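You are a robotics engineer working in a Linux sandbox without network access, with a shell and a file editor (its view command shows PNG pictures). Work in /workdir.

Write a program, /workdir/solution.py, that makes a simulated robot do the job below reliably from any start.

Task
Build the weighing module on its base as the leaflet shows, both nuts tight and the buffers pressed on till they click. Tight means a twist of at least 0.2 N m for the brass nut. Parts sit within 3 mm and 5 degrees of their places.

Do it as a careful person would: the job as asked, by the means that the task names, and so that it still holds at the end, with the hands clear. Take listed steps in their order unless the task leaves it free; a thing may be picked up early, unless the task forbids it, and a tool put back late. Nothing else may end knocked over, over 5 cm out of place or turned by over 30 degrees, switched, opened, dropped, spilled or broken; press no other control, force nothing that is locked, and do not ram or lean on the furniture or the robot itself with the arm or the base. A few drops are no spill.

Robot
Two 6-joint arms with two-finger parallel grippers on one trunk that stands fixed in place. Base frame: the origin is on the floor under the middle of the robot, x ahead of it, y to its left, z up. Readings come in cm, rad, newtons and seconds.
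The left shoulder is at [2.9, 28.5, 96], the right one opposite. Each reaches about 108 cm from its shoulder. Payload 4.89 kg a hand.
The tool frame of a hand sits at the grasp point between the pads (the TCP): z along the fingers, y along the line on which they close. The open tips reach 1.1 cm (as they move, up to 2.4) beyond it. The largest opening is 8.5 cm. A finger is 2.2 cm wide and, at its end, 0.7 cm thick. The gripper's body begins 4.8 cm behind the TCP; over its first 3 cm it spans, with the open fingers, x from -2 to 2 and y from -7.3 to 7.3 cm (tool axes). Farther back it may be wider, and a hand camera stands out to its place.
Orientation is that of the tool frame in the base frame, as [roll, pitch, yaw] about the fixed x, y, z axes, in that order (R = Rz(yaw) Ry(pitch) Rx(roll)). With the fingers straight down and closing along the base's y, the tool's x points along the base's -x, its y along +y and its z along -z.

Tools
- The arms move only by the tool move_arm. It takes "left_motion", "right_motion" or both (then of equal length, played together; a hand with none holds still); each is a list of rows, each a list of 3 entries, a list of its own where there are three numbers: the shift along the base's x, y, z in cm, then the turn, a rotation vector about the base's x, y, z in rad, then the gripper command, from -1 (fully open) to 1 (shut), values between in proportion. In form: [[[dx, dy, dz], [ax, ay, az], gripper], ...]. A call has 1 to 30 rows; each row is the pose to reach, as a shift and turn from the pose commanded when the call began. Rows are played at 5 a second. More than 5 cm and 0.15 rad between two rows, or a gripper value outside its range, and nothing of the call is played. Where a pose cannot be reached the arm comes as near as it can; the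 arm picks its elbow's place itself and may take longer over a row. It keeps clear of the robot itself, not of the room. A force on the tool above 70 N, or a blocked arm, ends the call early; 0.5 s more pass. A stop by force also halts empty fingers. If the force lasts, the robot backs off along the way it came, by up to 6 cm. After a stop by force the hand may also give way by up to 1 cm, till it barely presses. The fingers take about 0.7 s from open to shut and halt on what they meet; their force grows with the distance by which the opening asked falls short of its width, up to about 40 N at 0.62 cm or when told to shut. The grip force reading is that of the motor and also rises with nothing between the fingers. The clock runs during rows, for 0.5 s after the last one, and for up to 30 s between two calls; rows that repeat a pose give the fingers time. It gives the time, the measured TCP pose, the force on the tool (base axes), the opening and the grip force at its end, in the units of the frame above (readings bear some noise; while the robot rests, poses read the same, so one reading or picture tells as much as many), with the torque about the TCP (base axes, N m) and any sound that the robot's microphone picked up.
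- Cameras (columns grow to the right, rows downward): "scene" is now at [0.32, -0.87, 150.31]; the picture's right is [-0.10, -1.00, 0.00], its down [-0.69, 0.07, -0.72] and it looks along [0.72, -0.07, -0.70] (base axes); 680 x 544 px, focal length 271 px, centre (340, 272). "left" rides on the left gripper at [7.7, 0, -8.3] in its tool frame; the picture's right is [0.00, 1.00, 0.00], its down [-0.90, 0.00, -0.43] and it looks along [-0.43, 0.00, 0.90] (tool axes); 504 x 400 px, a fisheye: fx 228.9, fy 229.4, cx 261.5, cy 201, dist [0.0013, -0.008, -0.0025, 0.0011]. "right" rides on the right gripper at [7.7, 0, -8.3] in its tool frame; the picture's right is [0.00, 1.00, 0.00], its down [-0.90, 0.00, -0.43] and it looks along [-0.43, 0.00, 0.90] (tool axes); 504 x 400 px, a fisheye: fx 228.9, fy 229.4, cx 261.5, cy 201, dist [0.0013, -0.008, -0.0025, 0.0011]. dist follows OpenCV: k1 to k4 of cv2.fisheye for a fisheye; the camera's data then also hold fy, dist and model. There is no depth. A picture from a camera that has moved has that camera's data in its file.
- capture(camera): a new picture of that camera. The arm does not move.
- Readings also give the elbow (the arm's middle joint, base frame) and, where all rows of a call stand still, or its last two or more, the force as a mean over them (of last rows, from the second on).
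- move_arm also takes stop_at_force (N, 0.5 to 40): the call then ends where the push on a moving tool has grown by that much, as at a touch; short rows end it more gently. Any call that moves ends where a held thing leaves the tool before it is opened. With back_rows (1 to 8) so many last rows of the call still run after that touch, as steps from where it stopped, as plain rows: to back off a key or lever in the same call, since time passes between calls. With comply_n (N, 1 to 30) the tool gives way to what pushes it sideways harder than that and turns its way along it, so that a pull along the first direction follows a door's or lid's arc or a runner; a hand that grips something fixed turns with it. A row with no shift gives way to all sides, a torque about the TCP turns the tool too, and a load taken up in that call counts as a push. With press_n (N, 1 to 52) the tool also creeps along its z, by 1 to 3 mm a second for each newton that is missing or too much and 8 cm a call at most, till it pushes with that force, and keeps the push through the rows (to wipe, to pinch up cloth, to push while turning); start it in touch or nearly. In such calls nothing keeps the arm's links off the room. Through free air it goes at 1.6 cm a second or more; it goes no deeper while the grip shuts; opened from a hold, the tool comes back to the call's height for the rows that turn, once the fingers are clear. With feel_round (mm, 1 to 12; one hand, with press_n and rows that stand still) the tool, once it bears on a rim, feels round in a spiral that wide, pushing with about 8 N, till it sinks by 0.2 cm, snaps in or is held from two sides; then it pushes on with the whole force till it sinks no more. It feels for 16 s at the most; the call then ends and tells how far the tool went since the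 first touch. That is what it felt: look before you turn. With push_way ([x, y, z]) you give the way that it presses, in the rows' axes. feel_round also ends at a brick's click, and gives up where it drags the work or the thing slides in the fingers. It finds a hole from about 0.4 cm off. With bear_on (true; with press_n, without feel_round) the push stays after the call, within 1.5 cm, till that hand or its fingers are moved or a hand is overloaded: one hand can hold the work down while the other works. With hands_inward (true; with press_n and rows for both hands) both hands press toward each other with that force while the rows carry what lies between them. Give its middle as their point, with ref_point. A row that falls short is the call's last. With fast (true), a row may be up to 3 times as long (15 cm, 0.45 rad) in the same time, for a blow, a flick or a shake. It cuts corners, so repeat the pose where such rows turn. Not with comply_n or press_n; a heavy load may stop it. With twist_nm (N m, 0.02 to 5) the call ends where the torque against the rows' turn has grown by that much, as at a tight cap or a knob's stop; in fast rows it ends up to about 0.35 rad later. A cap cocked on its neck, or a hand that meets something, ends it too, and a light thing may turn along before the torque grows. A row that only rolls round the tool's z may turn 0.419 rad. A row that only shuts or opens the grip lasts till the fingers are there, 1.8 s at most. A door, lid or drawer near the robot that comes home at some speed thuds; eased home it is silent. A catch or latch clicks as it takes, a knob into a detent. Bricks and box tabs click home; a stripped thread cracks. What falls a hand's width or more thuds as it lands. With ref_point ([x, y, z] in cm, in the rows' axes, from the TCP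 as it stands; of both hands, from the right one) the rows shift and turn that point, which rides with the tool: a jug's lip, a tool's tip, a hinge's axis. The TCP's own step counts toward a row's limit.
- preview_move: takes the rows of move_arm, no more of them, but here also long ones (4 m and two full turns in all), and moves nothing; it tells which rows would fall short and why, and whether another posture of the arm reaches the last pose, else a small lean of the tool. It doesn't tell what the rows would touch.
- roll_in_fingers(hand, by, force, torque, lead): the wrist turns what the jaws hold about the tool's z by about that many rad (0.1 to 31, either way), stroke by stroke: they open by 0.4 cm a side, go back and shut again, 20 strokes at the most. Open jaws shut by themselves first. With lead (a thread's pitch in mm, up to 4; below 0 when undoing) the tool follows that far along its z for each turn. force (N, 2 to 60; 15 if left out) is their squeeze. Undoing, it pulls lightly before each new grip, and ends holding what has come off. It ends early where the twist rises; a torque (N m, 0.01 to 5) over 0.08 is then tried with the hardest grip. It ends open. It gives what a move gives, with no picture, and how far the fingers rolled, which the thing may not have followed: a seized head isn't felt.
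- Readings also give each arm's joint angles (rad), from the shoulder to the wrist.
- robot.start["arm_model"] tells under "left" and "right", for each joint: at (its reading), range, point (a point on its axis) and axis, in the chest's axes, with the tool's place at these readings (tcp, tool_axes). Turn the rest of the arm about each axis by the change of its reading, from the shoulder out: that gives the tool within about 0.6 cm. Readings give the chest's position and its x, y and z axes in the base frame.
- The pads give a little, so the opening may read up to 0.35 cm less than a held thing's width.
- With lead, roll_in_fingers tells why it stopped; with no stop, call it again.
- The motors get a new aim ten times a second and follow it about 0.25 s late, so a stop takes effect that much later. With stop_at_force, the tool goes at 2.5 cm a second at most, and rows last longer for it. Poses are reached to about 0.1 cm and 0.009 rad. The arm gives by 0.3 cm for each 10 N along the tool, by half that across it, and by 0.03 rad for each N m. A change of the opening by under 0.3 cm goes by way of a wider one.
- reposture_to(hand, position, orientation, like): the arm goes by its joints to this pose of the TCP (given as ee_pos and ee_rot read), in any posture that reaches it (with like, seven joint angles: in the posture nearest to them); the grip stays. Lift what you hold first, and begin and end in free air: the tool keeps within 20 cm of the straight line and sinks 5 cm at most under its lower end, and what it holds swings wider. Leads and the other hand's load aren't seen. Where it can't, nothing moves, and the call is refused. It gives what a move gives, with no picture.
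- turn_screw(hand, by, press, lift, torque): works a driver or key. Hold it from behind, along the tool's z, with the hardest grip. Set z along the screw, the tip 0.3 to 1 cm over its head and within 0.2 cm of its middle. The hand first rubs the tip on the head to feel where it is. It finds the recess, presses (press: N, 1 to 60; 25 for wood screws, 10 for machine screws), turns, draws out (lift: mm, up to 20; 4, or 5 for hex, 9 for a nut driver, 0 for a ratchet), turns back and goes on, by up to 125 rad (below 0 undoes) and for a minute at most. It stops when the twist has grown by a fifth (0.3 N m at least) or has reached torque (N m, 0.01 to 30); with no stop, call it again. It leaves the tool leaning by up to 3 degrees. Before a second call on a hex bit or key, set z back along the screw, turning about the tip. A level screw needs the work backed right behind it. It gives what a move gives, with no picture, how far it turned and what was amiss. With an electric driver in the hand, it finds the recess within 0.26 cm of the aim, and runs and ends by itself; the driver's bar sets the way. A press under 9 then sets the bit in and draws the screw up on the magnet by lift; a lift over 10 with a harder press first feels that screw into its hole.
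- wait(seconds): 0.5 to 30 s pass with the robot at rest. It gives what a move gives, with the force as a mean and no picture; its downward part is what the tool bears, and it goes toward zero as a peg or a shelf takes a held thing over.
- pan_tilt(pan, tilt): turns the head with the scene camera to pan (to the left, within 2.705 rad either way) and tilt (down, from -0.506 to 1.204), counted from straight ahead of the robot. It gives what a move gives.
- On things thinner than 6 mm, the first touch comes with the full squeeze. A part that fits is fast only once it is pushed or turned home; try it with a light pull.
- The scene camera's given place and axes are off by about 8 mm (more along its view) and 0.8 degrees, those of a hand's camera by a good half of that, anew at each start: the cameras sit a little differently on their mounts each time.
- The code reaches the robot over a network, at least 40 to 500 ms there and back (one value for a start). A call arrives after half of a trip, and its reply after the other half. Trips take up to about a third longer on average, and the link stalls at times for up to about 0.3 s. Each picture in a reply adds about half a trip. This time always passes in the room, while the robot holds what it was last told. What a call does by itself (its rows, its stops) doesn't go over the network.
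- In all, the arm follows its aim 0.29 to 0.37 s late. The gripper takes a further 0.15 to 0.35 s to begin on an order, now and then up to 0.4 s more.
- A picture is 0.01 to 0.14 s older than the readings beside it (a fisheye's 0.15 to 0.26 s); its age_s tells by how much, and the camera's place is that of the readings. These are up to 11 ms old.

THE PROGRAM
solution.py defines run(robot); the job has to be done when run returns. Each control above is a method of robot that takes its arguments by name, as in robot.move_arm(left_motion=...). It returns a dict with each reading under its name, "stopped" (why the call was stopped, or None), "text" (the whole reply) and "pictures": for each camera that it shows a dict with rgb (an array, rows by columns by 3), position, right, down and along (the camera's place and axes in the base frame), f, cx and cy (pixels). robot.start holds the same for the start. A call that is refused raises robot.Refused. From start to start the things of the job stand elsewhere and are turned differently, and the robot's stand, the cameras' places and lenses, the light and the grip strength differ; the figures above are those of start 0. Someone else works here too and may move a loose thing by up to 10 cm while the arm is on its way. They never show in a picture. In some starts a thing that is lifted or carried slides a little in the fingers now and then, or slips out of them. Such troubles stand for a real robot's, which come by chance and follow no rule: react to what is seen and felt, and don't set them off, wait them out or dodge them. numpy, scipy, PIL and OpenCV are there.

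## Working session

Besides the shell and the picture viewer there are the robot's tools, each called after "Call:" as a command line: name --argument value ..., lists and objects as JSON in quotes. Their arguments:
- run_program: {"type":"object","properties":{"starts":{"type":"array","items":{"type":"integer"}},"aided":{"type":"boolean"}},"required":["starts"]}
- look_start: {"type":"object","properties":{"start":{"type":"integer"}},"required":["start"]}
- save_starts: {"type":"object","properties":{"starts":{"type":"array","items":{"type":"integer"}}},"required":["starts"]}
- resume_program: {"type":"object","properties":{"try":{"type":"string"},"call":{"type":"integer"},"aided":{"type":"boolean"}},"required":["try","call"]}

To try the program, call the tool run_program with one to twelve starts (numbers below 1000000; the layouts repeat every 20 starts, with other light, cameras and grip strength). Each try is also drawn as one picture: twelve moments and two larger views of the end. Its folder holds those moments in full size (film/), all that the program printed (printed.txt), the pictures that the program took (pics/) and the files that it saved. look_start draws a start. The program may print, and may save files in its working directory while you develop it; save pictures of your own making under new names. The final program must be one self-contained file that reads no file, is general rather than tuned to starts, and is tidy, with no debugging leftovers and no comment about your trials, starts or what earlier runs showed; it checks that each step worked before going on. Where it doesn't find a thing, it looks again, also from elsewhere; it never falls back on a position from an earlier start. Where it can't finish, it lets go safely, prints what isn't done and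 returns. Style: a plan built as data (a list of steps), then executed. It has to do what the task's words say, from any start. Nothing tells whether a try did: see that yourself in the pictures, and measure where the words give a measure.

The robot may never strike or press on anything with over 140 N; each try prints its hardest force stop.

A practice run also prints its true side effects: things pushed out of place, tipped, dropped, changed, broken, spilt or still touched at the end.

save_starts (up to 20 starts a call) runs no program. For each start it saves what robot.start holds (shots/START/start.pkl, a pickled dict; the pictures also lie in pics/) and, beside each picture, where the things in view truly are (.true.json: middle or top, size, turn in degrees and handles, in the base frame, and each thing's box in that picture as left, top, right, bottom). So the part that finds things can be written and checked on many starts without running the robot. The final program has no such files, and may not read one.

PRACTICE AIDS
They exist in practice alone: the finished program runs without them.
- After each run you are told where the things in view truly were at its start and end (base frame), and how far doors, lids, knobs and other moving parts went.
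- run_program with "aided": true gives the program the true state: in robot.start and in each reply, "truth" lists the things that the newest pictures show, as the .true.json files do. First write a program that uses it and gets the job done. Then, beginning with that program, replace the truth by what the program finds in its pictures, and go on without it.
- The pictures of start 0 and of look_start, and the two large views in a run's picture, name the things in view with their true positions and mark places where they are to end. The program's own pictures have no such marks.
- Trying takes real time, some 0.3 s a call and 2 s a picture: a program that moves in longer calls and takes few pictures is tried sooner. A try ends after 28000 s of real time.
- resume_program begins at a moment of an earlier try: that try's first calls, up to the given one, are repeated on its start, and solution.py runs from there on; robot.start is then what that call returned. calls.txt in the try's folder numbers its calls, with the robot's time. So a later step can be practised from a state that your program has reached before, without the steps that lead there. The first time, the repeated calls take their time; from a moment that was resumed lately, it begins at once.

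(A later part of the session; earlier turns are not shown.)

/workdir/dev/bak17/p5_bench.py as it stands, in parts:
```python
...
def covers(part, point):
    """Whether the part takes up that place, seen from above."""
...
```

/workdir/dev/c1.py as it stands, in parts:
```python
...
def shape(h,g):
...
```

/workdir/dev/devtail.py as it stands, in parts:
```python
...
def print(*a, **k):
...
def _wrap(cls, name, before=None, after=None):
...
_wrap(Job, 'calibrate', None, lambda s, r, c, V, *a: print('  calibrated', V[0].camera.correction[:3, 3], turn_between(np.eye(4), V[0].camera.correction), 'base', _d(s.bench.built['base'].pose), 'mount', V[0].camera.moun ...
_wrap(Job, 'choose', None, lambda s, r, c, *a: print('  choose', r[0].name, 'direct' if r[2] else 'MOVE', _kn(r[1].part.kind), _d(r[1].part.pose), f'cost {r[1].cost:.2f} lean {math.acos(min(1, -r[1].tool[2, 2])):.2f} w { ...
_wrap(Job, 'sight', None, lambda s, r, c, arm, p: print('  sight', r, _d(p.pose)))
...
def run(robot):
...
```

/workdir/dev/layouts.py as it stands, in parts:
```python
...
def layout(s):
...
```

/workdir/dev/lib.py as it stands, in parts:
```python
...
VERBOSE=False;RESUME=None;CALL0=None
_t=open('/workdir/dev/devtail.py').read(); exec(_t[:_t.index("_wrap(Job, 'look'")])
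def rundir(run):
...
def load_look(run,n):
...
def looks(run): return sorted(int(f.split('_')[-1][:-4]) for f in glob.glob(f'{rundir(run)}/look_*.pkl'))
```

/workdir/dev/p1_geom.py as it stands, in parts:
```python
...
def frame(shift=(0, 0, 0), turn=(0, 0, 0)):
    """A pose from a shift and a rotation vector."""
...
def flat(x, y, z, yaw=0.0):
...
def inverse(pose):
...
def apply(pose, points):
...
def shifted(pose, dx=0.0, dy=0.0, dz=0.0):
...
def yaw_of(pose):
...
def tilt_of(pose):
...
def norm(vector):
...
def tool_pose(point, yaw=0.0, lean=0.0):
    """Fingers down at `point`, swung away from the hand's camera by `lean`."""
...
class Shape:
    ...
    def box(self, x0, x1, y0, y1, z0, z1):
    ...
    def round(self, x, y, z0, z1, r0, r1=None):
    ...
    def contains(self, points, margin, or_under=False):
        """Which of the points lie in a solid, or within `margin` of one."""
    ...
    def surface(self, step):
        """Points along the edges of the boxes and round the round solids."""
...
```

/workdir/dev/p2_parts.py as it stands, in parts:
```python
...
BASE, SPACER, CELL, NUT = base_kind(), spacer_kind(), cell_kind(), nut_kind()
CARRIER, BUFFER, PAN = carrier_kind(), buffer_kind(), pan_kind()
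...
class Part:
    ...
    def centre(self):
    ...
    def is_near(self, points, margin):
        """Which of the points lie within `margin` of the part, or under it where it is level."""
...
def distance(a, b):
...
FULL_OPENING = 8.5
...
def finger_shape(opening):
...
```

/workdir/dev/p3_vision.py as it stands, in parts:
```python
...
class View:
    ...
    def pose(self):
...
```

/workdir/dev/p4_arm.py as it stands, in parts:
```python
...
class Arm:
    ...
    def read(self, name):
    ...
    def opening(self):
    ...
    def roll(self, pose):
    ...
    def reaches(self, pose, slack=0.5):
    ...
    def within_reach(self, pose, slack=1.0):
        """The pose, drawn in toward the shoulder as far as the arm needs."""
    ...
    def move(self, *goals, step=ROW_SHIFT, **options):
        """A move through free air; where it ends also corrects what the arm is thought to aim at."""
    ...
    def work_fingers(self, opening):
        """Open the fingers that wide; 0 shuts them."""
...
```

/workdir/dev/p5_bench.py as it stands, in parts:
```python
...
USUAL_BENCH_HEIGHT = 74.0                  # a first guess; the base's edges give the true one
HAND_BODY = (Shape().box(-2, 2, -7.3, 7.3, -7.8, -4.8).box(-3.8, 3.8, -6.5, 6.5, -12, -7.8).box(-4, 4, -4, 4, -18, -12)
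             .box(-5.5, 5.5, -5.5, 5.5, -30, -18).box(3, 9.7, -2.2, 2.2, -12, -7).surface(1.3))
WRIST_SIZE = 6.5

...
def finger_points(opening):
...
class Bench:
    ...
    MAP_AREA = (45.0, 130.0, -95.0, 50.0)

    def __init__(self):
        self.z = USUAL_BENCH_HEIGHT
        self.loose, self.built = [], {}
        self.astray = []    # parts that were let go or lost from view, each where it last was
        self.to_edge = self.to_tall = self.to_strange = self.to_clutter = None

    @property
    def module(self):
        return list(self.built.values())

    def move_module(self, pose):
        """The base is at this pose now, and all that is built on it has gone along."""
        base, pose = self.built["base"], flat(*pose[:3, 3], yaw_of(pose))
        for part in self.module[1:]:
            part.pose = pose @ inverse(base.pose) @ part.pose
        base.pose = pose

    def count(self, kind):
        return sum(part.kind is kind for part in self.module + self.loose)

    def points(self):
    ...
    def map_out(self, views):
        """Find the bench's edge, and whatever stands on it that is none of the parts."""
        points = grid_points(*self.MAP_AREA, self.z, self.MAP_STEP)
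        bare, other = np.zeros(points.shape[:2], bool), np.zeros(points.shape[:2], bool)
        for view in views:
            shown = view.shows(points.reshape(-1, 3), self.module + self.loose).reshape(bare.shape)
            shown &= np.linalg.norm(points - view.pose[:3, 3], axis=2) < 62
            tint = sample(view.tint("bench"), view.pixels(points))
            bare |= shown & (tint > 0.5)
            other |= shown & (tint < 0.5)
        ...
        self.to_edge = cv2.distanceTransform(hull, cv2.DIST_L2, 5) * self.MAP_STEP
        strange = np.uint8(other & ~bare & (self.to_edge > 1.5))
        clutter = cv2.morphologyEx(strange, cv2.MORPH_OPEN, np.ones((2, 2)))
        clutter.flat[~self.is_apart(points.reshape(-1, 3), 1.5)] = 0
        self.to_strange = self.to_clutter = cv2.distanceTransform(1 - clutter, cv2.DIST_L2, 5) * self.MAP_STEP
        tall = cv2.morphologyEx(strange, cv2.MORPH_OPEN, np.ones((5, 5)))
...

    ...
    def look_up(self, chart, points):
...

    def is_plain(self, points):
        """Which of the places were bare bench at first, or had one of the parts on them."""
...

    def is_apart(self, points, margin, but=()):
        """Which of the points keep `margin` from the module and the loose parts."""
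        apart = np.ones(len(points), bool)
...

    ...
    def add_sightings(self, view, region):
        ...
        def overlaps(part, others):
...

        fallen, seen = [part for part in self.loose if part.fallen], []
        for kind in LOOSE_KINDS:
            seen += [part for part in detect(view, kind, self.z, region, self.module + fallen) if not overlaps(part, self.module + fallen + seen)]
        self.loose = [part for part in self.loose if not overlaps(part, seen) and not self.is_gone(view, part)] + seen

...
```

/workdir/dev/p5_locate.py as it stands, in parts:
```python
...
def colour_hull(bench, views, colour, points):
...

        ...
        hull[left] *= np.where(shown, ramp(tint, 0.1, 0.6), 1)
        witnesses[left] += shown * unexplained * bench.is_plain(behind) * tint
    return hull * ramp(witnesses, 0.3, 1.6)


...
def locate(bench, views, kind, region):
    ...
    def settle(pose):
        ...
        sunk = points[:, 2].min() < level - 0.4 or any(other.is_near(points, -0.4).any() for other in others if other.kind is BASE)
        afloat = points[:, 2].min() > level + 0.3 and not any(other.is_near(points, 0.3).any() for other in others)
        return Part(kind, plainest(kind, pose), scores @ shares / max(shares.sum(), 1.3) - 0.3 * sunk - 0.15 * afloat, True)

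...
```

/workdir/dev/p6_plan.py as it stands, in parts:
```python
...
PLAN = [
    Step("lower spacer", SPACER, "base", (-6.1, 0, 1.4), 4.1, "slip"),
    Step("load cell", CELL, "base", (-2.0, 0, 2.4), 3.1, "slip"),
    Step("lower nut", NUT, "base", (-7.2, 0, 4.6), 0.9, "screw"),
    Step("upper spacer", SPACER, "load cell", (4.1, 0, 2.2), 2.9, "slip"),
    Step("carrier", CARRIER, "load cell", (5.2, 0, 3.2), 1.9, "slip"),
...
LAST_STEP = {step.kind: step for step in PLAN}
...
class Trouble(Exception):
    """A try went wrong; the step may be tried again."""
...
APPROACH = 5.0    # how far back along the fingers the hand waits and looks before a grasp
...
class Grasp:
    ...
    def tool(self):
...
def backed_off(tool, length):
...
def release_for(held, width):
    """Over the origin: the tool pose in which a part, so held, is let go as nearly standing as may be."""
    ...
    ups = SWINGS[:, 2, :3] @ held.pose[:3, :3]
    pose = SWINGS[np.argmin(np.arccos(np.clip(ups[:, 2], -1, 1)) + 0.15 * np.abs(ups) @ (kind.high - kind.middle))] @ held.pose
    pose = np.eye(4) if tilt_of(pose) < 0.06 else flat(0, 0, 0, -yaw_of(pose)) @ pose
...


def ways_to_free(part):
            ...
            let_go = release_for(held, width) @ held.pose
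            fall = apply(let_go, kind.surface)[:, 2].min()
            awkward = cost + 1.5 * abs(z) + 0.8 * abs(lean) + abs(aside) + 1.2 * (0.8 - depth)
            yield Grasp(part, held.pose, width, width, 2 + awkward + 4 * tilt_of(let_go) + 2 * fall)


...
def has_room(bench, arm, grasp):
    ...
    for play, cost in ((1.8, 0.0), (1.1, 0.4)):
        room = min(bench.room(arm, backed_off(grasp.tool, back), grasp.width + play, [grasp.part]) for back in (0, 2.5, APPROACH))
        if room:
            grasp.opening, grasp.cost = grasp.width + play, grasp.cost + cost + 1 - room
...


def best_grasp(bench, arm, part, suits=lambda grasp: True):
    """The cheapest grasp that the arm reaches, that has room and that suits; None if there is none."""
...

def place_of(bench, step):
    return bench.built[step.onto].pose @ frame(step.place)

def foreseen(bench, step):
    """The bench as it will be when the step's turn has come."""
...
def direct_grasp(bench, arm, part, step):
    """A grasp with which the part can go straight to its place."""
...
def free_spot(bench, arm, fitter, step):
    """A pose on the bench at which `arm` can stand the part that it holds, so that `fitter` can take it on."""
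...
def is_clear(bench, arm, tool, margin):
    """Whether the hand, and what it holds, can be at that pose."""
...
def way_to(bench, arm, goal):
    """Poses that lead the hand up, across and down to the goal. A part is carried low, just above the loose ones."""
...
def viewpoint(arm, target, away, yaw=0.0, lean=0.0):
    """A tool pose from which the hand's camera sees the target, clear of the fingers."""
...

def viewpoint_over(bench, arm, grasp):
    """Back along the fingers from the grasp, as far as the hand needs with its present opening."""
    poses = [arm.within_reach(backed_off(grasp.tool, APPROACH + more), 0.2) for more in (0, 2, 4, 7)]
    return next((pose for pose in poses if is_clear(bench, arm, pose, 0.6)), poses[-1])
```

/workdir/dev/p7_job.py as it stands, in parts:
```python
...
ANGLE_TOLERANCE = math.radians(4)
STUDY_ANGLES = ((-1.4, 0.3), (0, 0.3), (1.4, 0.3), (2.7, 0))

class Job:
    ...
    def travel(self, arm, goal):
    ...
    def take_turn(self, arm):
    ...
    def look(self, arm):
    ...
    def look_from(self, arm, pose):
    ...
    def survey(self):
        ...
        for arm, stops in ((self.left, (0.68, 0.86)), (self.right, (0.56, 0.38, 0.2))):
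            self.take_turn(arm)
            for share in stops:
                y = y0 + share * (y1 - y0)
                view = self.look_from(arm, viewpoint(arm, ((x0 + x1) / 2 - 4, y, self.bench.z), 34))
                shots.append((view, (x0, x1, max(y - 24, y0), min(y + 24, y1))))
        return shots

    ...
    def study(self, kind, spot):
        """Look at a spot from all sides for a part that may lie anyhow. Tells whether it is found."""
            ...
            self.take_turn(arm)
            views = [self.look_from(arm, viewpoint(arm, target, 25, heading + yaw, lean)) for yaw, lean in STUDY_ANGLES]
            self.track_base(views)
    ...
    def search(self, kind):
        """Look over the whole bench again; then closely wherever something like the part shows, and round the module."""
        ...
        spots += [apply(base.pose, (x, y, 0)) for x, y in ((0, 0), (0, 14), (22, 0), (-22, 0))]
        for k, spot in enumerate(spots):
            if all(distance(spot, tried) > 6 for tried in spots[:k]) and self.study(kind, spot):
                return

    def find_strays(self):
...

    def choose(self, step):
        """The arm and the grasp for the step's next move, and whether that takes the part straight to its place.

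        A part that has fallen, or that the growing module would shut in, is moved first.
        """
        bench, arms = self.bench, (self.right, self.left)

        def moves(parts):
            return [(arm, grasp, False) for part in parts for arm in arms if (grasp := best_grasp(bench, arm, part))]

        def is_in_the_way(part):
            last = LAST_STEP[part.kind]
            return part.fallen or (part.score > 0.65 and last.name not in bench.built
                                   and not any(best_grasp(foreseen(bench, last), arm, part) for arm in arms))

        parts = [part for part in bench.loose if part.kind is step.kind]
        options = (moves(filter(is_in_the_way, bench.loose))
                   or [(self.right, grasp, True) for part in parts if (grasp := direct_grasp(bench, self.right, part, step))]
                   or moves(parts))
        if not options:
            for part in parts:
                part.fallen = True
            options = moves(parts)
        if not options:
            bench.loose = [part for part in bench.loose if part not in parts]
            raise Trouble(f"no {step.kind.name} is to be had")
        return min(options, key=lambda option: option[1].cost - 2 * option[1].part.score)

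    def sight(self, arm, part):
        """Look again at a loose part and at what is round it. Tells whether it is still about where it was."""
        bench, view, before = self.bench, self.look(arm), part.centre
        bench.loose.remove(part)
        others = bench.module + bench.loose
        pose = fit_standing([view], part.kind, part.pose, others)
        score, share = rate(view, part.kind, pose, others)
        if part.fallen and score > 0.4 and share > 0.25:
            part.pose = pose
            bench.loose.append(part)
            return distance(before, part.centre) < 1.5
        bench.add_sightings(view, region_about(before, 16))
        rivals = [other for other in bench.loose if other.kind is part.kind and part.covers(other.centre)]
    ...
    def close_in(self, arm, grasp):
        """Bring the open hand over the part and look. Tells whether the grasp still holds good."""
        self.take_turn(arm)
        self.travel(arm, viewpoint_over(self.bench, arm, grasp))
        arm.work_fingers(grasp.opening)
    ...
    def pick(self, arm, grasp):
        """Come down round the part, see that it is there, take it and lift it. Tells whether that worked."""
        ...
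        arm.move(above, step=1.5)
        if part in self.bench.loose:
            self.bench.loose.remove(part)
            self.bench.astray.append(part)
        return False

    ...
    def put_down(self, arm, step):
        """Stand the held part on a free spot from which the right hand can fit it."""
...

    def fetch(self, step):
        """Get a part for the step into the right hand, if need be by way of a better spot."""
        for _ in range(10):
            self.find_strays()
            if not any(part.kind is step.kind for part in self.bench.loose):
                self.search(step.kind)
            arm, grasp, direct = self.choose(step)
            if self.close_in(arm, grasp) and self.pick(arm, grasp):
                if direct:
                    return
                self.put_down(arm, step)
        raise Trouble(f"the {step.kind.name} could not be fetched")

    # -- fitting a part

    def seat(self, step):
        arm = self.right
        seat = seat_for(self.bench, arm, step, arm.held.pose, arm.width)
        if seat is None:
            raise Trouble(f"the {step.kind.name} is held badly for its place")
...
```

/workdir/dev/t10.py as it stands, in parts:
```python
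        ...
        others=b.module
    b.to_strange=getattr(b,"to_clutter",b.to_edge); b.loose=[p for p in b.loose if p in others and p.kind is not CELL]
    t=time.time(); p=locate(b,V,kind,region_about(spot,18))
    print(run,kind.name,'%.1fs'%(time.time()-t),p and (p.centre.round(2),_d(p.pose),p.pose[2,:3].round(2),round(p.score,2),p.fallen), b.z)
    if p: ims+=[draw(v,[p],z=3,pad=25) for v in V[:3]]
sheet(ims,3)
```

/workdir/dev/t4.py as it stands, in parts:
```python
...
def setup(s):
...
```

View /workdir/v/z.png

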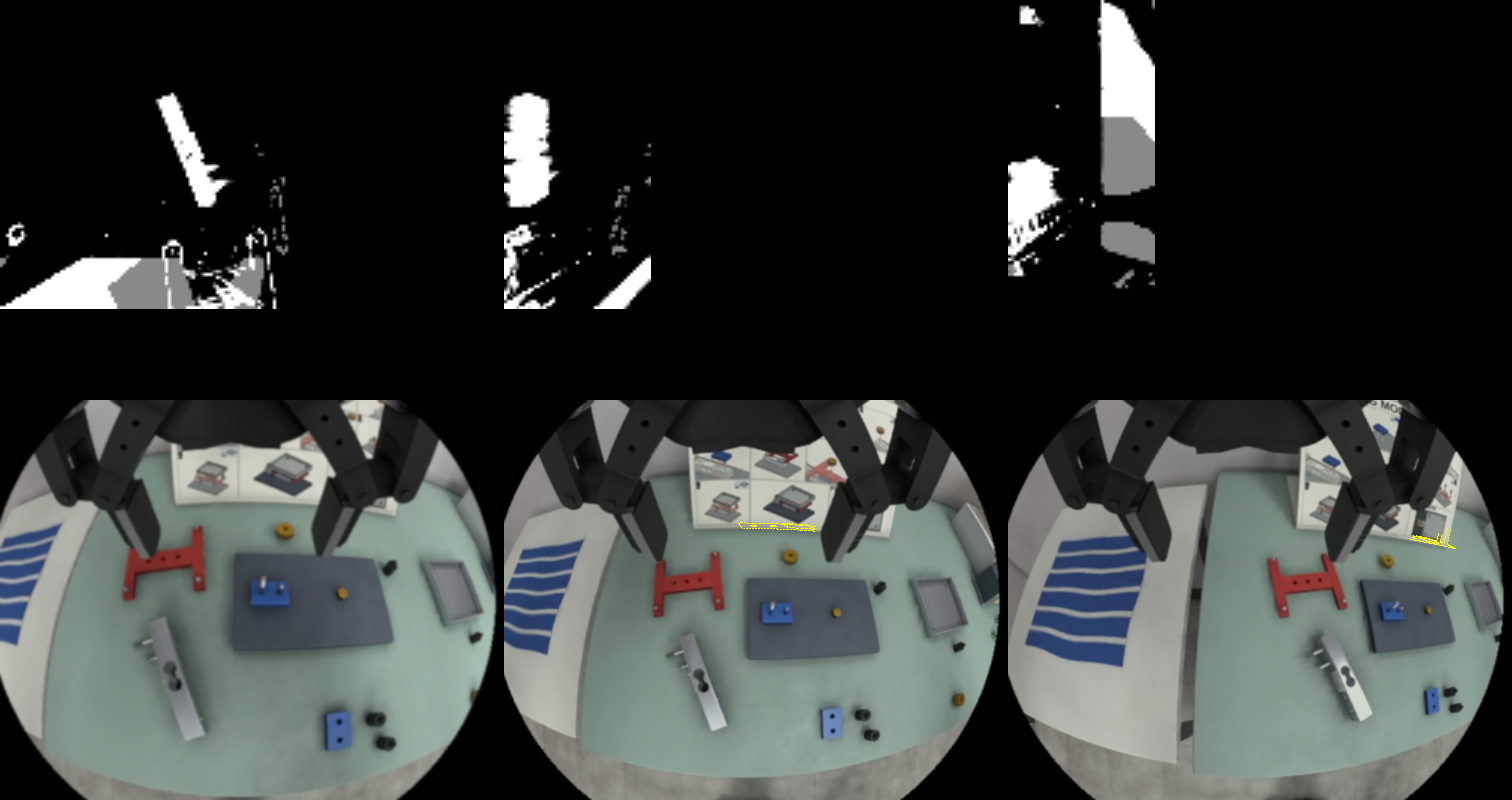

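```bash
cd /workdir/dev && python - <<'E'
s=open('p5_bench.py').read()
a=s.index('    def is_plain'); b=s.index('    def is_apart')
s=s[:a]+s[b:]
s=s.replace('self.to_edge = self.to_tall = self.to_strange = self.to_clutter = None','self.plain = self.to_edge = self.to_tall = self.to_clutter = None')
s=s.replace('self.to_strange = self.to_clutter = cv2','self.to_clutter = cv2')
s=s.replace('''        strange = np.uint8(other''','''        by_parts = ~self.is_apart(points.reshape(-1, 3), 2.5).reshape(bare.shape)
        self.plain = cv2.erode(cv2.morphologyEx(np.uint8(top | by_parts) & hull, cv2.MORPH_CLOSE, np.ones((5, 5))), np.ones((3, 3)))
        strange = np.uint8(other''')
open('p5_bench.py','w').write(s)
s=open('p5_locate.py').read()
s=s.replace('bench.is_plain(behind)','bench.look_up(bench.plain, behind)')
s=s.replace('''        afloat = points[:, 2].min() > level + 0.3 and not any(other.is_near(points, 0.3).any() for other in others)
''','''        afloat = sum(points[:, 2].min() > level + gap and not any(other.is_near(points, gap).any() for other in others) for gap in (0.3, 1.5))
''')
s=s.replace('- 0.15 * afloat','- 0.17 * afloat')
open('p5_locate.py','w').write(s)
s=open('t10.py').read()
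s=s.replace('b.to_strange=getattr(b,"to_clutter",b.to_edge);','b.map_out([load_look(run,n)[0] for n in looks(run)[:5]]);').replace('z=3,pad=25','z=2,pad=25')
open('t10.py','w').write(s)
E
python t10.py
```

```text
16_7 load cell 9.7s (array([74.71,  6.99, 75.59]), '(75.67,4.63,75.52) yaw 21.7 tilt 88.4', array([ 0.01, -1.  ,  0.03]), np.float64(0.93), True) 74.02026727347585
16_12 load cell 11.7s (array([71.56, 14.98, 75.45]), '(73.09,17.01,75.65) yaw 143.1 tilt 94.6', array([ 0.  , -1.  , -0.08]), np.float64(0.87), True) 74.03026727887385
17_7 spacer block 1.7s (array([ 81.33, -11.58,  75.96]), '(81.35,-11.60,75.46) yaw -121.1 tilt 2.3', array([0.01, 0.04, 1.  ]), np.float64(0.88), True) 74.02026727211312
17_7 pan buffer 2.4s (array([81.26, -2.75, 76.51]), '(80.86,-4.24,76.71) yaw 75.0 tilt 97.4', array([-0.99,  0.  , -0.13]), np.float64(0.61), True) 74.02026727211312
```

```bash
cd /workdir/dev
cat > t13.py <<'E'
exec(open('/workdir/dev/t4.py').read().split("if __name__")[0])
def lying(kind,rot,x,y,yaw,z=74):
    p=flat(0,0,0,yaw)@frame(turn=rot); p=shifted(p,*(np.array([x,y,z])-np.r_[apply(p,kind.middle)[:2],apply(p,kind.surface)[:,2].min()])); return Part(kind,p,0.8,True)
H=math.pi/2
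cases=[('cell side',CELL,(H,0,0),1),('cell side2',CELL,(-H,0,0),1),('cell upside',CELL,(0,math.pi-0.24,0),1),('buf lying',BUFFER,(0,H,0),6),('nut upside',NUT,(0,math.pi,0),2),('nut tipped',NUT,(0,0.65,0),2),('nut rim',NUT,(0,H,0),2),
       ('spacer flat',SPACER,(0,0,0),0),('spacer side',SPACER,(H,0,0),0),('carrier upside',CARRIER,(math.pi,0,0),4),('pan upside',PAN,(math.pi,0,0),10)]
for name,kind,rot,k in cases:
  for where,(x,y,z) in (('bench',(73,-2,74)),('plate',(81,-14,75.4))):
    if where=='plate' and kind in (CARRIER,PAN): continue
    out=[];t0=time.time()
    for yaw in (0.3,1.5,3.5,5):
        if kind is CELL and where=='plate': yaw=H+(yaw>3)*math.pi+0.1*(yaw%1)
        job=setup(5); b=job.bench; st=PLAN[k]
        for e in PLAN[:k]:
            b.built[e.name]=Part(e.kind,place_of(b,e)); b.loose.remove(next(p for p in b.loose if p.kind is e.kind))
        b.loose.remove(next(p for p in b.loose if p.kind is kind))
        part=lying(kind,rot,x,y,yaw,z); b.loose=[p for p in b.loose if distance(p.centre,part.centre)>p.kind.radius+kind.radius]+[part]
        try:
            arm,g,direct=job.choose(st); assert g.part is part; b.loose.remove(part)
            arm.held=Part(kind,g.held); arm.aim=shifted(g.tool,dz=2); arm.width=g.width; arm.reply=dict(arm.reply,**{arm.name+'_grip_width':g.width})
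            rel=release_for(arm.held,g.width); sp=free_spot(b,arm,job.right,st); w=way_to(b,arm,shifted(sp@rel,dz=2.5)); lg=rel@g.held
            out.append(f'{arm.name[0]} w{g.width} c{g.cost:.1f} lean{math.acos(min(1,-g.tool[2,2])):.2f}>{math.acos(min(1,-rel[2,2])):.2f} tilt{math.degrees(tilt_of(lg)):.0f} fall{apply(lg,kind.surface)[:,2].min():.2f} {"" if w else "NOWAY"}')
        except Trouble as e: out.append(f'FAIL {e}')
    print(name,where,'|'.join(out),'%.0fs'%((time.time()-t0)/4),flush=True)
E
timeout 560 python t13.py
```

```text
cell side bench r w2.2 c6.2 lean0.00>0.85 tilt41 fall0.09 |r w2.2 c6.4 lean0.00>0.85 tilt41 fall0.09 |r w2.35 c6.3 lean0.00>0.85 tilt41 fall0.10 |l w2.2 c6.4 lean0.00>0.85 tilt41 fall0.09  0s
cell side plate r w2.2 c6.4 lean0.00>0.85 tilt41 fall0.09 |r w2.2 c6.4 lean0.00>0.85 tilt41 fall0.09 |r w2.2 c6.4 lean0.00>0.85 tilt41 fall0.09 |r w2.2 c6.4 lean0.00>0.85 tilt41 fall0.09  1s
cell side2 bench r w2.2 c6.2 lean0.00>0.85 tilt41 fall0.09 |r w2.35 c6.5 lean0.00>0.85 tilt41 fall-0.00 |r w2.2 c6.2 lean0.00>0.85 tilt41 fall0.09 |l w2.2 c6.4 lean0.00>0.85 tilt41 fall0.09  0s
cell side2 plate r w2.2 c6.9 lean0.00>0.85 tilt41 fall0.09 |r w2.2 c6.9 lean0.00>0.85 tilt41 fall0.09 |l w2.2 c6.4 lean0.00>0.85 tilt41 fall0.09 |l w2.2 c6.4 lean0.00>0.85 tilt41 fall0.09  1s
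cell upside bench l w3.0 c8.5 lean0.55>1.05 tilt75 fall0.00 |l w3.0 c7.4 lean0.70>1.05 tilt66 fall-0.00 |r w3.0 c7.2 lean0.70>1.05 tilt66 fall0.00 |r w3.0 c7.4 lean0.70>1.05 tilt66 fall0.00  1s
cell upside plate l w3.0 c7.3 lean0.70>1.05 tilt66 fall-0.00 |l w3.0 c7.3 lean0.70>1.05 tilt66 fall-0.00 |r w3.0 c7.4 lean0.70>1.05 tilt66 fall0.00 |r w3.0 c7.4 lean0.70>1.05 tilt66 fall-0.00  1s
buf lying bench l w1.78 c3.9 lean0.30>1.05 tilt13 fall-0.00 |l w1.78 c3.3 lean0.55>1.02 tilt0 fall0.02 |r w1.78 c3.1 lean0.55>1.02 tilt0 fall0.02 |r w1.78 c3.4 lean0.55>1.02 tilt0 fall0.02  1sTraceback (most recent call last):
  File "/workdir/dev/t13.py", line 19, in <module>
    arm,g,direct=job.choose(st); assert g.part is part; b.loose.remove(part)
                                        ^^^^^^^^^^^^^^
AssertionError
```

```bash
cd /workdir/dev && python - <<'E'
s=open('p6_plan.py').read()
s=s.replace('+ 0.15 * np.abs(ups)','+ 0.3 * np.abs(ups)')
s=s.replace('''            fall = apply(let_go, kind.surface)[:, 2].min()
''','''            fall = apply(let_go, kind.surface)[:, 2].min() + (apply(let_go, kind.middle) - kind.middle)[2]
''').replace('4 * tilt_of(let_go) + 2 * fall','4 * tilt_of(let_go) + 1.2 * fall')
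open('p6_plan.py','w').write(s)
s=open('t13.py').read()
s=s.replace("arm,g,direct=job.choose(st); assert g.part is part; b.loose.remove(part)","arm,g,direct=job.choose(st)\n            if g.part is not part: raise Trouble('no grasp')\n            b.loose.remove(part)")
s=s.replace("for name,kind,rot,k in cases:","for name,kind,rot,k in cases[2:]:")
open('t13.py','w').write(s)
E
timeout 560 python t13.py
cat > t14.py <<'E'
exec(open('/workdir/dev/t13.py').read().split("cases=")[0])
rng=np.random.default_rng(1)
def scene(kind,k):
    job=setup(5); b=job.bench; b.loose=[]
    for e in PLAN[:k]: b.built[e.name]=Part(e.kind,place_of(b,e))
    return job,b
if __name__=='__main__':
 for name,kind,rot,k in (('buf',BUFFER,(0,H,0),8),('nut',NUT,(0,math.pi,0),5),('nut',NUT,(0,.65,0),2),('spacer',SPACER,(0,0,0),3),('spacer',SPACER,(0,0,0),0)):
    ok=[];t0=time.time()
    while len(ok)<30:
        job,b=scene(kind,k); c=apply(b.built['base'].pose,(rng.uniform(-10,10),rng.uniform(-6,6),0))
        part=lying(kind,rot,c[0],c[1],rng.uniform(0,6.3),75.4)
        if not b.is_apart(apply(part.pose,kind.surface)+(0,0,.1),0.02).all(): continue
        b.loose=[part]; ok.append(any(best_grasp(b,a,part) for a in (job.right,job.left)))
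    print(name,k,np.mean(ok),'%.1fs'%((time.time()-t0)/30),flush=True)
E
timeout 400 python t14.py
```

```text
cell upside bench r w3.0 c10.6 lean0.00>0.86 tilt132 fall0.00 |r w3.0 c10.7 lean0.00>0.86 tilt132 fall0.00 |r w3.0 c10.6 lean0.30>0.85 tilt131 fall0.00 |l w3.0 c10.7 lean0.00>0.86 tilt132 fall0.00  1s
cell upside plate r w3.0 c10.8 lean0.00>0.86 tilt132 fall0.00 |r w3.0 c10.8 lean0.00>0.86 tilt132 fall0.00 |l w3.0 c10.8 lean0.30>0.85 tilt131 fall-0.00 |l w3.0 c10.8 lean0.30>0.85 tilt131 fall-0.00  1s
buf lying bench l w1.78 c4.0 lean0.30>1.05 tilt13 fall-0.00 |l w1.78 c3.3 lean0.55>1.02 tilt0 fall0.02 |r w1.78 c3.1 lean0.55>1.02 tilt0 fall0.02 |r w1.78 c3.4 lean0.55>1.02 tilt0 fall0.02  1s
buf lying plate FAIL no grasp|FAIL no grasp|FAIL no grasp|FAIL no grasp 28s
nut upside bench r w2.65 c10.4 lean0.70>1.05 tilt80 fall0.04 |l w2.65 c10.4 lean0.70>1.05 tilt80 fall0.04 |r w2.65 c10.3 lean0.70>1.05 tilt80 fall0.04 |r w2.65 c10.4 lean0.70>1.05 tilt80 fall0.04  2s
nut upside plate r w2.65 c11.2 lean0.70>1.05 tilt80 fall0.04 |r w2.65 c11.2 lean0.70>1.05 tilt80 fall0.04 |r w2.65 c11.2 lean0.70>1.05 tilt80 fall0.04 |r w2.65 c11.2 lean0.70>1.05 tilt80 fall0.04  7s
nut tipped bench r w2.65 c2.5 lean0.00>0.65 tilt0 fall0.04 |r w2.65 c2.6 lean0.00>0.65 tilt0 fall0.04 |r w2.65 c2.5 lean0.00>0.65 tilt0 fall0.04 |l w2.65 c2.6 lean0.00>0.65 tilt0 fall0.04  1s
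nut tipped plate r w2.65 c3.0 lean0.00>0.65 tilt0 fall0.04 |r w2.65 c5.4 lean0.36>0.55 tilt0 fall0.03 |r w2.65 c3.0 lean0.00>0.65 tilt0 fall0.04 |r w2.65 c4.9 lean0.36>0.55 tilt0 fall-0.00  11s
nut rim bench l w2.65 c4.1 lean0.30>1.05 tilt13 fall0.00 |l w2.65 c3.4 lean0.55>1.02 tilt0 fall0.05 |r w2.65 c3.2 lean0.55>1.02 tilt0 fall0.05 |r w2.65 c3.5 lean0.55>1.02 tilt0 fall0.05  1s
nut rim plate r w2.65 c6.5 lean0.00>0.70 tilt50 fall0.02 |r w1.6 c7.9 lean0.00>0.85 tilt41 fall0.52 |r w2.65 c3.7 lean0.55>1.02 tilt0 fall0.05 |r w1.6 c8.4 lean0.00>0.85 tilt41 fall0.52  6s
spacer flat bench r w3.0 c2.7 lean0.00>0.00 tilt0 fall-0.00 |r w3.0 c2.8 lean0.00>0.00 tilt0 fall-0.00 |r w3.0 c2.7 lean0.00>0.00 tilt0 fall-0.00 |l w3.0 c2.8 lean0.00>0.00 tilt0 fall-0.00  1s
spacer flat plate r w3.0 c3.5 lean0.00>0.00 tilt0 fall-0.00 |r w4.4 c3.5 lean0.00>0.00 tilt0 fall-0.00 |r w3.0 c3.5 lean0.00>0.00 tilt0 fall-0.00 |r w4.4 c3.5 lean0.00>0.00 tilt0 fall-0.00  1s
spacer side bench r w4.4 c4.8 lean0.55>1.02 tilt0 fall-0.00 |r w4.4 c5.1 lean0.30>1.05 tilt13 fall0.15 |l w4.4 c4.1 lean0.55>1.02 tilt0 fall-0.00 |r w4.4 c4.0 lean0.55>1.02 tilt0 fall-0.00  1s
spacer side plate r w4.4 c6.0 lean0.55>1.02 tilt0 fall0.49 |r w4.4 c5.4 lean0.30>1.05 tilt13 fall0.00 |l w4.4 c4.9 lean0.70>0.87 tilt0 fall0.39 |r w4.4 c4.8 lean0.70>0.87 tilt0 fall0.39  1s
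carrier upside bench r w3.0 c14.0 lean0.70>1.05 tilt80 fall0.00 |l w3.0 c14.2 lean0.70>1.05 tilt80 fall-0.00 |r w3.0 c14.0 lean0.70>1.05 tilt80 fall0.00 |l w3.0 c14.2 lean0.70>1.05 tilt80 fall0.00  1s
pan upside bench FAIL no weighing pan is to be had|FAIL no weighing pan is to be had|FAIL no weighing pan is to be had|FAIL no weighing pan is to be had 33s
Still running in the background as job /tmp/bash_jobs.1000/bb5166fc316a (pid 5053).
```

```bash
tail -5 /tmp/bash_jobs.1000/bb5166fc316a/stdout | cut -c1-200; cd /workdir/dev; cat > t15.py <<'E'
exec(open('/workdir/dev/t14.py').read().split("if __name__")[0])
import cProfile,pstats
job,b=scene(BUFFER,8); part=lying(BUFFER,(0,H,0),81,-14,0.3,75.4); b.loose=[part]
cProfile.run('print(best_grasp(b,job.right,part))','/tmp/prof'); pstats.Stats('/tmp/prof').sort_stats('cumtime').print_stats(14)
E
python t15.py | cut -c1-150 | tail -22
```

```text
spacer side bench r w4.4 c4.8 lean0.55>1.02 tilt0 fall-0.00 |r w4.4 c5.1 lean0.30>1.05 tilt13 fall0.15 |l w4.4 c4.1 lean0.55>1.02 tilt0 fall-0.00 |r w4.4 c4.0 lean0.55>1.02 tilt0 fall-0.00  1s
spacer side plate r w4.4 c6.0 lean0.55>1.02 tilt0 fall0.49 |r w4.4 c5.4 lean0.30>1.05 tilt13 fall0.00 |l w4.4 c4.9 lean0.70>0.87 tilt0 fall0.39 |r w4.4 c4.8 lean0.70>0.87 tilt0 fall0.39  1s
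carrier upside bench r w3.0 c14.0 lean0.70>1.05 tilt80 fall0.00 |l w3.0 c14.2 lean0.70>1.05 tilt80 fall-0.00 |r w3.0 c14.0 lean0.70>1.05 tilt80 fall0.00 |l w3.0 c14.2 lean0.70>1.05 tilt80 fall0.00  1s
pan upside bench FAIL no weighing pan is to be had|FAIL no weighing pan is to be had|FAIL no weighing pan is to be had|FAIL no weighing pan is to be had 33s
buf 8 0.4666666666666667 10.6s
         7110339 function calls in 11.358 seconds

   Ordered by: cumulative time
   List reduced from 134 to 14 due to restriction <14>

   ncalls  tottime  percall  cumtime  percall filename:lineno(function)
        1    0.000    0.000   11.358   11.358 {built-in method builtins.exec}
        1    0.000    0.000   11.358   11.358 <string>:1(<module>)
        1    0.006    0.006   11.358   11.358 /workdir/dev/p6_plan.py:131(best_grasp)
     1091    0.004    0.000   10.926    0.010 /workdir/dev/p6_plan.py:120(has_room)
     4342    0.004    0.000   10.923    0.003 {built-in method builtins.min}
     8728    0.014    0.000   10.919    0.001 /workdir/dev/p6_plan.py:123(<genexpr>)
     6546    0.036    0.000   10.774    0.002 /workdir/dev/p5_bench.py:99(room)
    20788    0.200    0.000   10.423    0.001 /workdir/dev/p5_bench.py:91(is_free)
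    20788    0.252    0.000    9.635    0.000 /workdir/dev/p5_bench.py:83(is_apart)
   197040    2.126    0.000    9.319    0.000 /workdir/dev/p2_parts.py:148(is_near)
     4072    0.003    0.000    6.510    0.002 {built-in method builtins.next}
     5186    0.007    0.000    6.508    0.001 /workdir/dev/p5_bench.py:106(<genexpr>)
    75024    2.291    0.000    3.119    0.000 /workdir/dev/p1_geom.py:177(contains)
   641554    1.924    0.000    1.924    0.000 {method 'reduce' of 'numpy.ufunc' objects}
```

```bash
cd /workdir/dev && python - <<'E'
s=open('p5_bench.py').read()
s=s.replace('''HAND_BODY = (Shape().box(-2, 2, -7.3, 7.3, -7.8, -4.8).box(-3.8, 3.8, -6.5, 6.5, -12, -7.8).box(-4, 4, -4, 4, -18, -12)
             .box(-5.5, 5.5, -5.5, 5.5, -30, -18).box(3, 9.7, -2.2, 2.2, -12, -7).surface(1.3))
''','''HAND = (Shape().box(-2, 2, -7.3, 7.3, -7.8, -4.8).box(-3.8, 3.8, -6.5, 6.5, -12, -7.8).box(-4, 4, -4, 4, -18, -12)
        .box(-5.5, 5.5, -5.5, 5.5, -30, -18).box(3, 9.7, -2.2, 2.2, -12, -7))
HAND_BODY = HAND.surface(1.3)
''')
open('p5_bench.py','w').write(s)
s=open('p6_plan.py').read()
s=s.replace('''        room = min(bench.room(arm, backed_off(grasp.tool, back), grasp.width + play, [grasp.part]) for back in (0, 2.5, APPROACH))
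''','''        room = 1.0
        for back in (0, 2.5, APPROACH):
            room = room and min(room, bench.room(arm, backed_off(grasp.tool, back), grasp.width + play, [grasp.part]))
''')
s=s.replace('''def place_of(bench, step):''','''def strokes(bench, arm, part):
    """Ways to push a part into the open with the shut fingers: each one's worth, first tool pose and shift."""
    base, body, fingers = bench.built["base"], apply(part.pose, part.kind.surface), finger_shape(0)
    cloud = np.vstack([apply(other.pose, other.kind.surface) for other in bench.module + bench.loose if other is not part])
    ground, top = body[:, 2].min(), body[:, 2].max()
    walls = cloud[cloud[:, 2] > ground + 0.5, :2]

    def openness(shift):
        return min(np.linalg.norm(walls - (part.centre + shift)[:2], axis=1).min(), part.kind.radius + 2.5)

    def passes(tool, points):
        points = apply(inverse(tool), points)
        return (arm.reaches(tool) and not fingers.contains(points, 0.25).any() and not HAND.contains(points, 0.5).any()
                and not base.is_near(apply(tool, finger_points(0)), 0.15).any())

    def slides(shift):
        points = body + shift + (0, 0, 0.3)
        return bench.look_up(bench.to_edge, part.centre + shift)[0] > 6 and not any(
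            other.kind.shape.contains(apply(inverse(other.pose), points), -0.15).any() for other in bench.module + bench.loose if other is not part)

    for heading in yaw_of(base.pose) + np.arange(12) * math.pi / 6:
        lane = flat(*part.centre[:2], ground, heading)
        shifts = list(itertools.takewhile(slides, np.arange(0.7, 9, 0.7)[:, None] * lane[:3, 0]))
        for yaw, lean, aside in itertools.product(np.arange(4) * math.pi / 2, (0, 0.45, -0.45, -0.7, -0.95), (0, 0.8, -0.8)):
            tips = apply(tool_pose((0, 0, 0), yaw, lean), finger_points(0))
            tips = tips[tips[:, 2] < tips[:, 2].min() + (top - ground) / 2]
            behind = apply(inverse(lane), body)[:, 0].min() - 0.4 - tips[:, 0].max()
            first = lane @ tool_pose((behind, aside - tips[:, 1].mean(), 0.3 - tips[:, 2].min()), yaw, lean)
            if all(passes(backed_off(first, back), np.vstack([cloud, body])) for back in range(6)):
                reached = itertools.takewhile(lambda shift: passes(shifted(first, *shift), cloud), shifts)
                gain, shift = max(((openness(shift - 0.4 * lane[:3, 0]) - openness(0) - 0.08 * norm(shift), shift) for shift in reached),
                                  key=lambda pair: pair[0], default=(0, None))
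                if gain > 0.15 and all(bench.room(arm, backed_off(tool, APPROACH), 0) for tool in (first, shifted(first, *shift, ) if False else first)):
                    yield gain - 0.2 * (abs(lean) + abs(aside)) - 0.03 * abs(arm.roll(first)), first, shift


def place_of(bench, step):''')
s=s.replace('''if gain > 0.15 and all(bench.room(arm, backed_off(tool, APPROACH), 0) for tool in (first, shifted(first, *shift, ) if False else first)):''','''if gain > 0.15 and bench.room(arm, backed_off(first, APPROACH), 0) and bench.room(arm, shifted(first, *shift[:2], 12), 0):''')
open('p6_plan.py','w').write(s)

s=open('p7_job.py').read()
a=s.index('    def choose(self, step):'); b=s.index('    def sight(self')
s=s[:a]+'''    def choose(self, step):
        """The arm and the grasp for the step's next move, and whether that takes the part straight to its place.

        A part that has fallen, or that the growing module would shut in, is moved first. None if no grasp has room.
        """
        bench, arms = self.bench, (self.right, self.left)

        def moves(parts):
            return [(arm, grasp, False) for part in parts for arm in arms if (grasp := best_grasp(bench, arm, part))]

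        def gets_shut_in(part):
            last = LAST_STEP[part.kind]
            return part.score > 0.65 and last.name not in bench.built and not any(best_grasp(foreseen(bench, last), arm, part) for arm in arms)

        parts = [part for part in bench.loose if part.kind is step.kind]
        options = moves(bench.fallen) if bench.fallen else (
            moves(filter(gets_shut_in, bench.loose))
            or [(self.right, grasp, True) for part in parts if (grasp := direct_grasp(bench, self.right, part, step))]
            or moves(parts))
        return min(options, key=lambda option: option[1].cost - 2 * option[1].part.score, default=None)

    def nudge(self, part):
        """Push a part that the fingers cannot get round into the open."""
        bench = self.bench
        options = [(arm, *stroke) for arm in (self.right, self.left) for stroke in strokes(bench, arm, part)]
        if not options:
            bench.lose(part)
            raise Trouble(f"the fingers have no room at the {part.kind.name}")
        arm, _, first, shift = max(options, key=lambda option: option[1])
        self.take_turn(arm)
        self.travel(arm, viewpoint_over(bench, arm, first))
        arm.work_fingers(0)
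        arm.move(backed_off(first, APPROACH))
        if arm.move(first, step=0.4, stop_at_force=6):
            arm.move(shifted(first, *shift), step=0.3, stop_at_force=6)
            arm.move(first, step=0.5, stop_at_force=10)
        arm.move(backed_off(first, APPROACH), step=1.0)
        part.pose = shifted(part.pose, *shift)
        bench.lose(part)

'''+s[b:]
s=s.replace('viewpoint_over(self.bench, arm, grasp)','viewpoint_over(self.bench, arm, grasp.tool)')
s=s.replace('''        if part in self.bench.loose:
            self.bench.loose.remove(part)
            self.bench.astray.append(part)
        return False''','''        if part in self.bench.loose:
            self.bench.lose(part)
        return False''')
a=s.index('    def fetch(self'); b=s.index('    # -- fitting a part')
s=s[:a]+'''    def fetch(self, step):
        """Get a part for the step into the right hand, if need be by way of a better spot."""
        bench = self.bench
        for _ in range(12):
            self.find_strays()
            if not any(part.kind is step.kind for part in bench.loose) and not self.search(step.kind):
                raise Trouble(f"no {step.kind.name} is to be seen")
            arm, grasp, direct = self.choose(step) or (None, None, False)
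            if grasp is None and bench.fallen:
                self.nudge(bench.fallen[0])
            elif grasp is None:
                next(part for part in bench.loose if part.kind is step.kind).fallen = True
            elif self.close_in(arm, grasp) and self.pick(arm, grasp):
                if direct:
                    return
                self.put_down(arm, step)
        raise Trouble(f"the {step.kind.name} could not be fetched")

'''+s[b:]
s=s.replace('''        for k, spot in enumerate(spots):
            if all(distance(spot, tried) > 6 for tried in spots[:k]) and self.study(kind, spot):
                return
''','''        return any(self.study(kind, spot) for k, spot in enumerate(spots) if all(distance(spot, tried) > 6 for tried in spots[:k]))
''')
s=s.replace('''        views = [self.look_from(arm, viewpoint(arm, target, 25''','''        views = [self.look_from(arm, viewpoint(arm, target, 25''')
s=s.replace('''            self.take_turn(arm)
            views = [self.look_from(arm, viewpoint(arm, target, 25, heading + yaw, lean)) for yaw, lean in STUDY_ANGLES]
''','''            self.take_turn(arm)
            poses = [viewpoint(arm, target, 25, heading + yaw, lean) for yaw, lean in STUDY_ANGLES]
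            self.travel(arm, poses[0])
            arm.work_fingers(FULL_OPENING)
            views = [self.look(arm)] + [self.look_from(arm, pose) for pose in poses[1:] if is_clear(bench, arm, pose, 1.0)]
''')
s=s.replace('''            self.travel(arm, poses[0])
            arm.work_fingers(FULL_OPENING)
            views = [self.look(arm)] + [self.look_from(arm, pose) for pose in poses[1:] if is_clear(bench, arm, pose, 1.0)]
''','''            self.travel(arm, viewpoint(arm, target, 25, heading))
            arm.work_fingers(FULL_OPENING)
            views = [self.look(arm)] + [self.look_from(arm, pose) for pose in poses if is_clear(bench, arm, pose, 1.0)]
''').replace('STUDY_ANGLES = ((-1.4, 0.3), (0, 0.3), (1.4, 0.3), (2.7, 0))','STUDY_ANGLES = ((-1.4, 0.3), (0, 0.45), (1.4, 0.3), (2.7, 0.1))')
open('p7_job.py','w').write(s)

s=open('p6_plan.py').read()
s=s.replace('''def viewpoint_over(bench, arm, grasp):
    """Back along the fingers from the grasp, as far as the hand needs with its present opening."""
    poses = [arm.within_reach(backed_off(grasp.tool,''','''def viewpoint_over(bench, arm, tool):
    """Back along the fingers from a tool pose, as far as the hand needs with its present opening."""
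    poses = [arm.within_reach(backed_off(tool,''')
open('p6_plan.py','w').write(s)
s=open('p5_bench.py').read()
s=s.replace('''    def count(self, kind):''','''    def lose(self, part):
        self.loose.remove(part)
        self.astray.append(part)

    def count(self, kind):''')
s=s.replace('''    def move_module(self''','''    @property
    def fallen(self):
        return [part for part in self.loose if part.fallen]

    def move_module(self''')
s=s.replace("fallen, seen = [part for part in self.loose if part.fallen], []","fixed, seen = self.module + self.fallen, []")
s=s.replace("region, self.module + fallen) if not overlaps(part, self.module + fallen + seen)]","region, fixed) if not overlaps(part, fixed + seen)]")
open('p5_bench.py','w').write(s)
s=open('devtail.py').read()
s=s.replace("""w {r[1].width} open {r[1].opening:.1f}'))""","""w {r[1].width} open {r[1].opening:.1f}') if r else print('  choose None'))
_wrap(Job, 'nudge', lambda s, p: p.centre, lambda s, r, c, p: print('  nudged', p.kind.name, c.round(1), '->', p.centre.round(1)))""")
open('devtail.py','w').write(s)
E
cat > t15.py <<'E'
exec(open('/workdir/dev/t14.py').read().split("if __name__")[0])
for name,kind,rot,k,N in (('buf',BUFFER,(0,H,0),8,24),('nut',NUT,(0,math.pi,0),5,12),('spacer',SPACER,(0,0,0),3,8)):
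    res=[];t0=time.time()
    while len(res)<N:
        job,b=scene(kind,k); c=apply(b.built['base'].pose,(rng.uniform(-10,10),rng.uniform(-6,6),0))
        part=lying(kind,rot,c[0],c[1],rng.uniform(0,6.3),75.4)
        if not b.is_apart(apply(part.pose,kind.surface)+(0,0,.1),0.02,[p for p in b.module if p.kind is CARRIER]).all(): continue
        b.loose=[part]; out=''
        for it in range(4):
            if best_grasp(b,job.right,part): out+='G'; break
            S=list(strokes(b,job.right,part))
            if not S: out+='X%s'%apply(inverse(b.built['base'].pose),part.centre)[:2].round(1); break
            w,first,sh=max(S,key=lambda o:o[0]); out+='n%.1f/%.1f '%(norm(sh),math.acos(min(1,-first[2,2]))); part.pose=shifted(part.pose,*(sh*(1-0.4/norm(sh))))
            if not b.built['base'].covers(part.centre): part.pose=shifted(part.pose,dz=74-apply(part.pose,kind.surface)[:,2].min()); 
        res.append(out)
    print(name,k,' | '.join(res),'%.1fs'%((time.time()-t0)/N),flush=True)
E
timeout 570 python t15.py
```

```text
buf 8 G | X[ 6.6 -1.1] | G | X[-3.4  3.5] | n0.7/0.9 X[-0.7 -4.2] | X[-5.9 -2.9] | n0.7/0.9 X[-4.7 -3.9] | n0.7/0.7 n0.7/0.7 n0.7/0.7 X[ 1.1 -4.2] | X[ 1.9 -2.9] | X[-7.   3.8] | n0.7/0.9 X[ 5.5 -3.6] | G | G | X[4.4 4. ] | X[ 7.9 -0.9] | G | X[-5.1  3.2] | X[ 3.8 -3.9] | G | n0.7/0.9 X[7.  1.6] | G | G | X[ 4.  -4.5] | X[1.7 4.1] 3.8s
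nut 5 G | n7.0/0.9 G | X[-0.2 -3.4] | X[0.1 3.4] | n8.4/0.9 G | n2.1/0.9 X[ 5.5 -3.7] | X[ 6.8 -1.3] | X[-6.   5.9] | G | G | G | X[2.1 3.7] 4.8s
spacer 3 G | G | G | G | G | G | G | G 0.2s
```

```bash
cd /workdir/dev && cat > t16.py <<'E'
exec(open('/workdir/dev/t14.py').read().split("if __name__")[0])
import inspect as _i
src=_i.getsource(strokes) if 0 else open('p6_plan.py').read()
src=src[src.index('def strokes'):src.index('def place_of')]
src=src.replace("                if gain > 0.15 and","                print(round(heading-yaw_of(base.pose),1),round(yaw,1),lean,aside,len(shifts),round(gain,2),shift is not None and round(norm(shift),1),bench.room(arm, backed_off(first, APPROACH), 0))\n                if gain > 0.15 and")
exec(src)
job,b=scene(BUFFER,8); c=apply(b.built['base'].pose,(-5.9,-2.9,0)); part=lying(BUFFER,(0,H,0),c[0],c[1],1.3,75.4); b.loose=[part]
print(b.built['base'].pose[:3,3]); print(len(list(strokes(b,job.right,part))))
E
python t16.py | head -70
```

```text
[ 85.2 -11.   74. ]
0.0 1.6 0 -0.8 12 -0.07 0.7 1.0
0.0 1.6 0.45 -0.8 12 -0.07 0.7 1.0
0.0 4.7 0 -0.8 12 -0.07 0.7 1.0
0.0 4.7 -0.45 -0.8 12 -0.07 0.7 1.0
0.0 4.7 -0.7 -0.8 12 -0.07 0.7 1.0
0.0 4.7 -0.95 -0.8 12 -0.07 0.7 1.0
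0.5 0.0 0 -0.8 1 0 False 1.0
0.5 1.6 0 -0.8 1 -0.22 0.7 1.0
0.5 1.6 0.45 -0.8 1 -0.22 0.7 1.0
0.5 3.1 0 -0.8 1 0 False 1.0
1.0 0.0 0 0 0 0 False 1.0
1.0 0.0 0 0.8 0 0 False 1.0
1.0 0.0 0 -0.8 0 0 False 1.0
1.0 1.6 0 0 0 0 False 1.0
1.0 1.6 0 0.8 0 0 False 1.0
1.0 1.6 0 -0.8 0 0 False 1.0
1.0 1.6 0.45 0.8 0 0 False 1.0
1.0 3.1 0 0 0 0 False 1.0
1.0 3.1 0 0.8 0 0 False 1.0
1.0 3.1 0 -0.8 0 0 False 1.0
1.0 4.7 0 0 0 0 False 1.0
1.0 4.7 0 0.8 0 0 False 1.0
1.0 4.7 0 -0.8 0 0 False 1.0
1.0 4.7 -0.45 0.8 0 0 False 1.0
1.6 0.0 0 0 0 0 False 1.0
1.6 0.0 0 0.8 0 0 False 1.0
1.6 0.0 0.45 0.8 0 0 False 1.0
1.6 1.6 0 0 0 0 False 1.0
1.6 1.6 0 0.8 0 0 False 1.0
1.6 1.6 0 -0.8 0 0 False 1.0
1.6 1.6 -0.45 0 0 0 False 1.0
1.6 1.6 -0.45 0.8 0 0 False 1.0
1.6 1.6 -0.45 -0.8 0 0 False 1.0
1.6 3.1 0 0 0 0 False 1.0
1.6 3.1 0 0.8 0 0 False 1.0
1.6 3.1 -0.45 0.8 0 0 False 1.0
1.6 3.1 -0.7 0.8 0 0 False 1.0
1.6 3.1 -0.95 0.8 0 0 False 1.0
1.6 4.7 0 0 0 0 False 1.0
1.6 4.7 0 0.8 0 0 False 1.0
1.6 4.7 0 -0.8 0 0 False 1.0
1.6 4.7 0.45 0 0 0 False 1.0
1.6 4.7 0.45 0.8 0 0 False 1.0
1.6 4.7 0.45 -0.8 0 0 False 1.0
2.1 1.6 0 0.8 0 0 False 1.0
2.1 1.6 -0.45 0 0 0 False 1.0
2.1 1.6 -0.45 0.8 0 0 False 1.0
2.1 1.6 -0.7 0 0 0 False 1.0
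2.1 1.6 -0.7 0.8 0 0 False 1.0
2.1 1.6 -0.7 -0.8 0 0 False 1.0
2.1 1.6 -0.95 0.8 0 0 False 1.0
2.1 1.6 -0.95 -0.8 0 0 False 1.0
2.1 4.7 0 0.8 0 0 False 1.0
2.1 4.7 0.45 0 0 0 False 1.0
2.1 4.7 0.45 0.8 0 0 False 1.0
2.6 1.6 -0.95 0.8 1 -0.22 0.7 1.0
0
```

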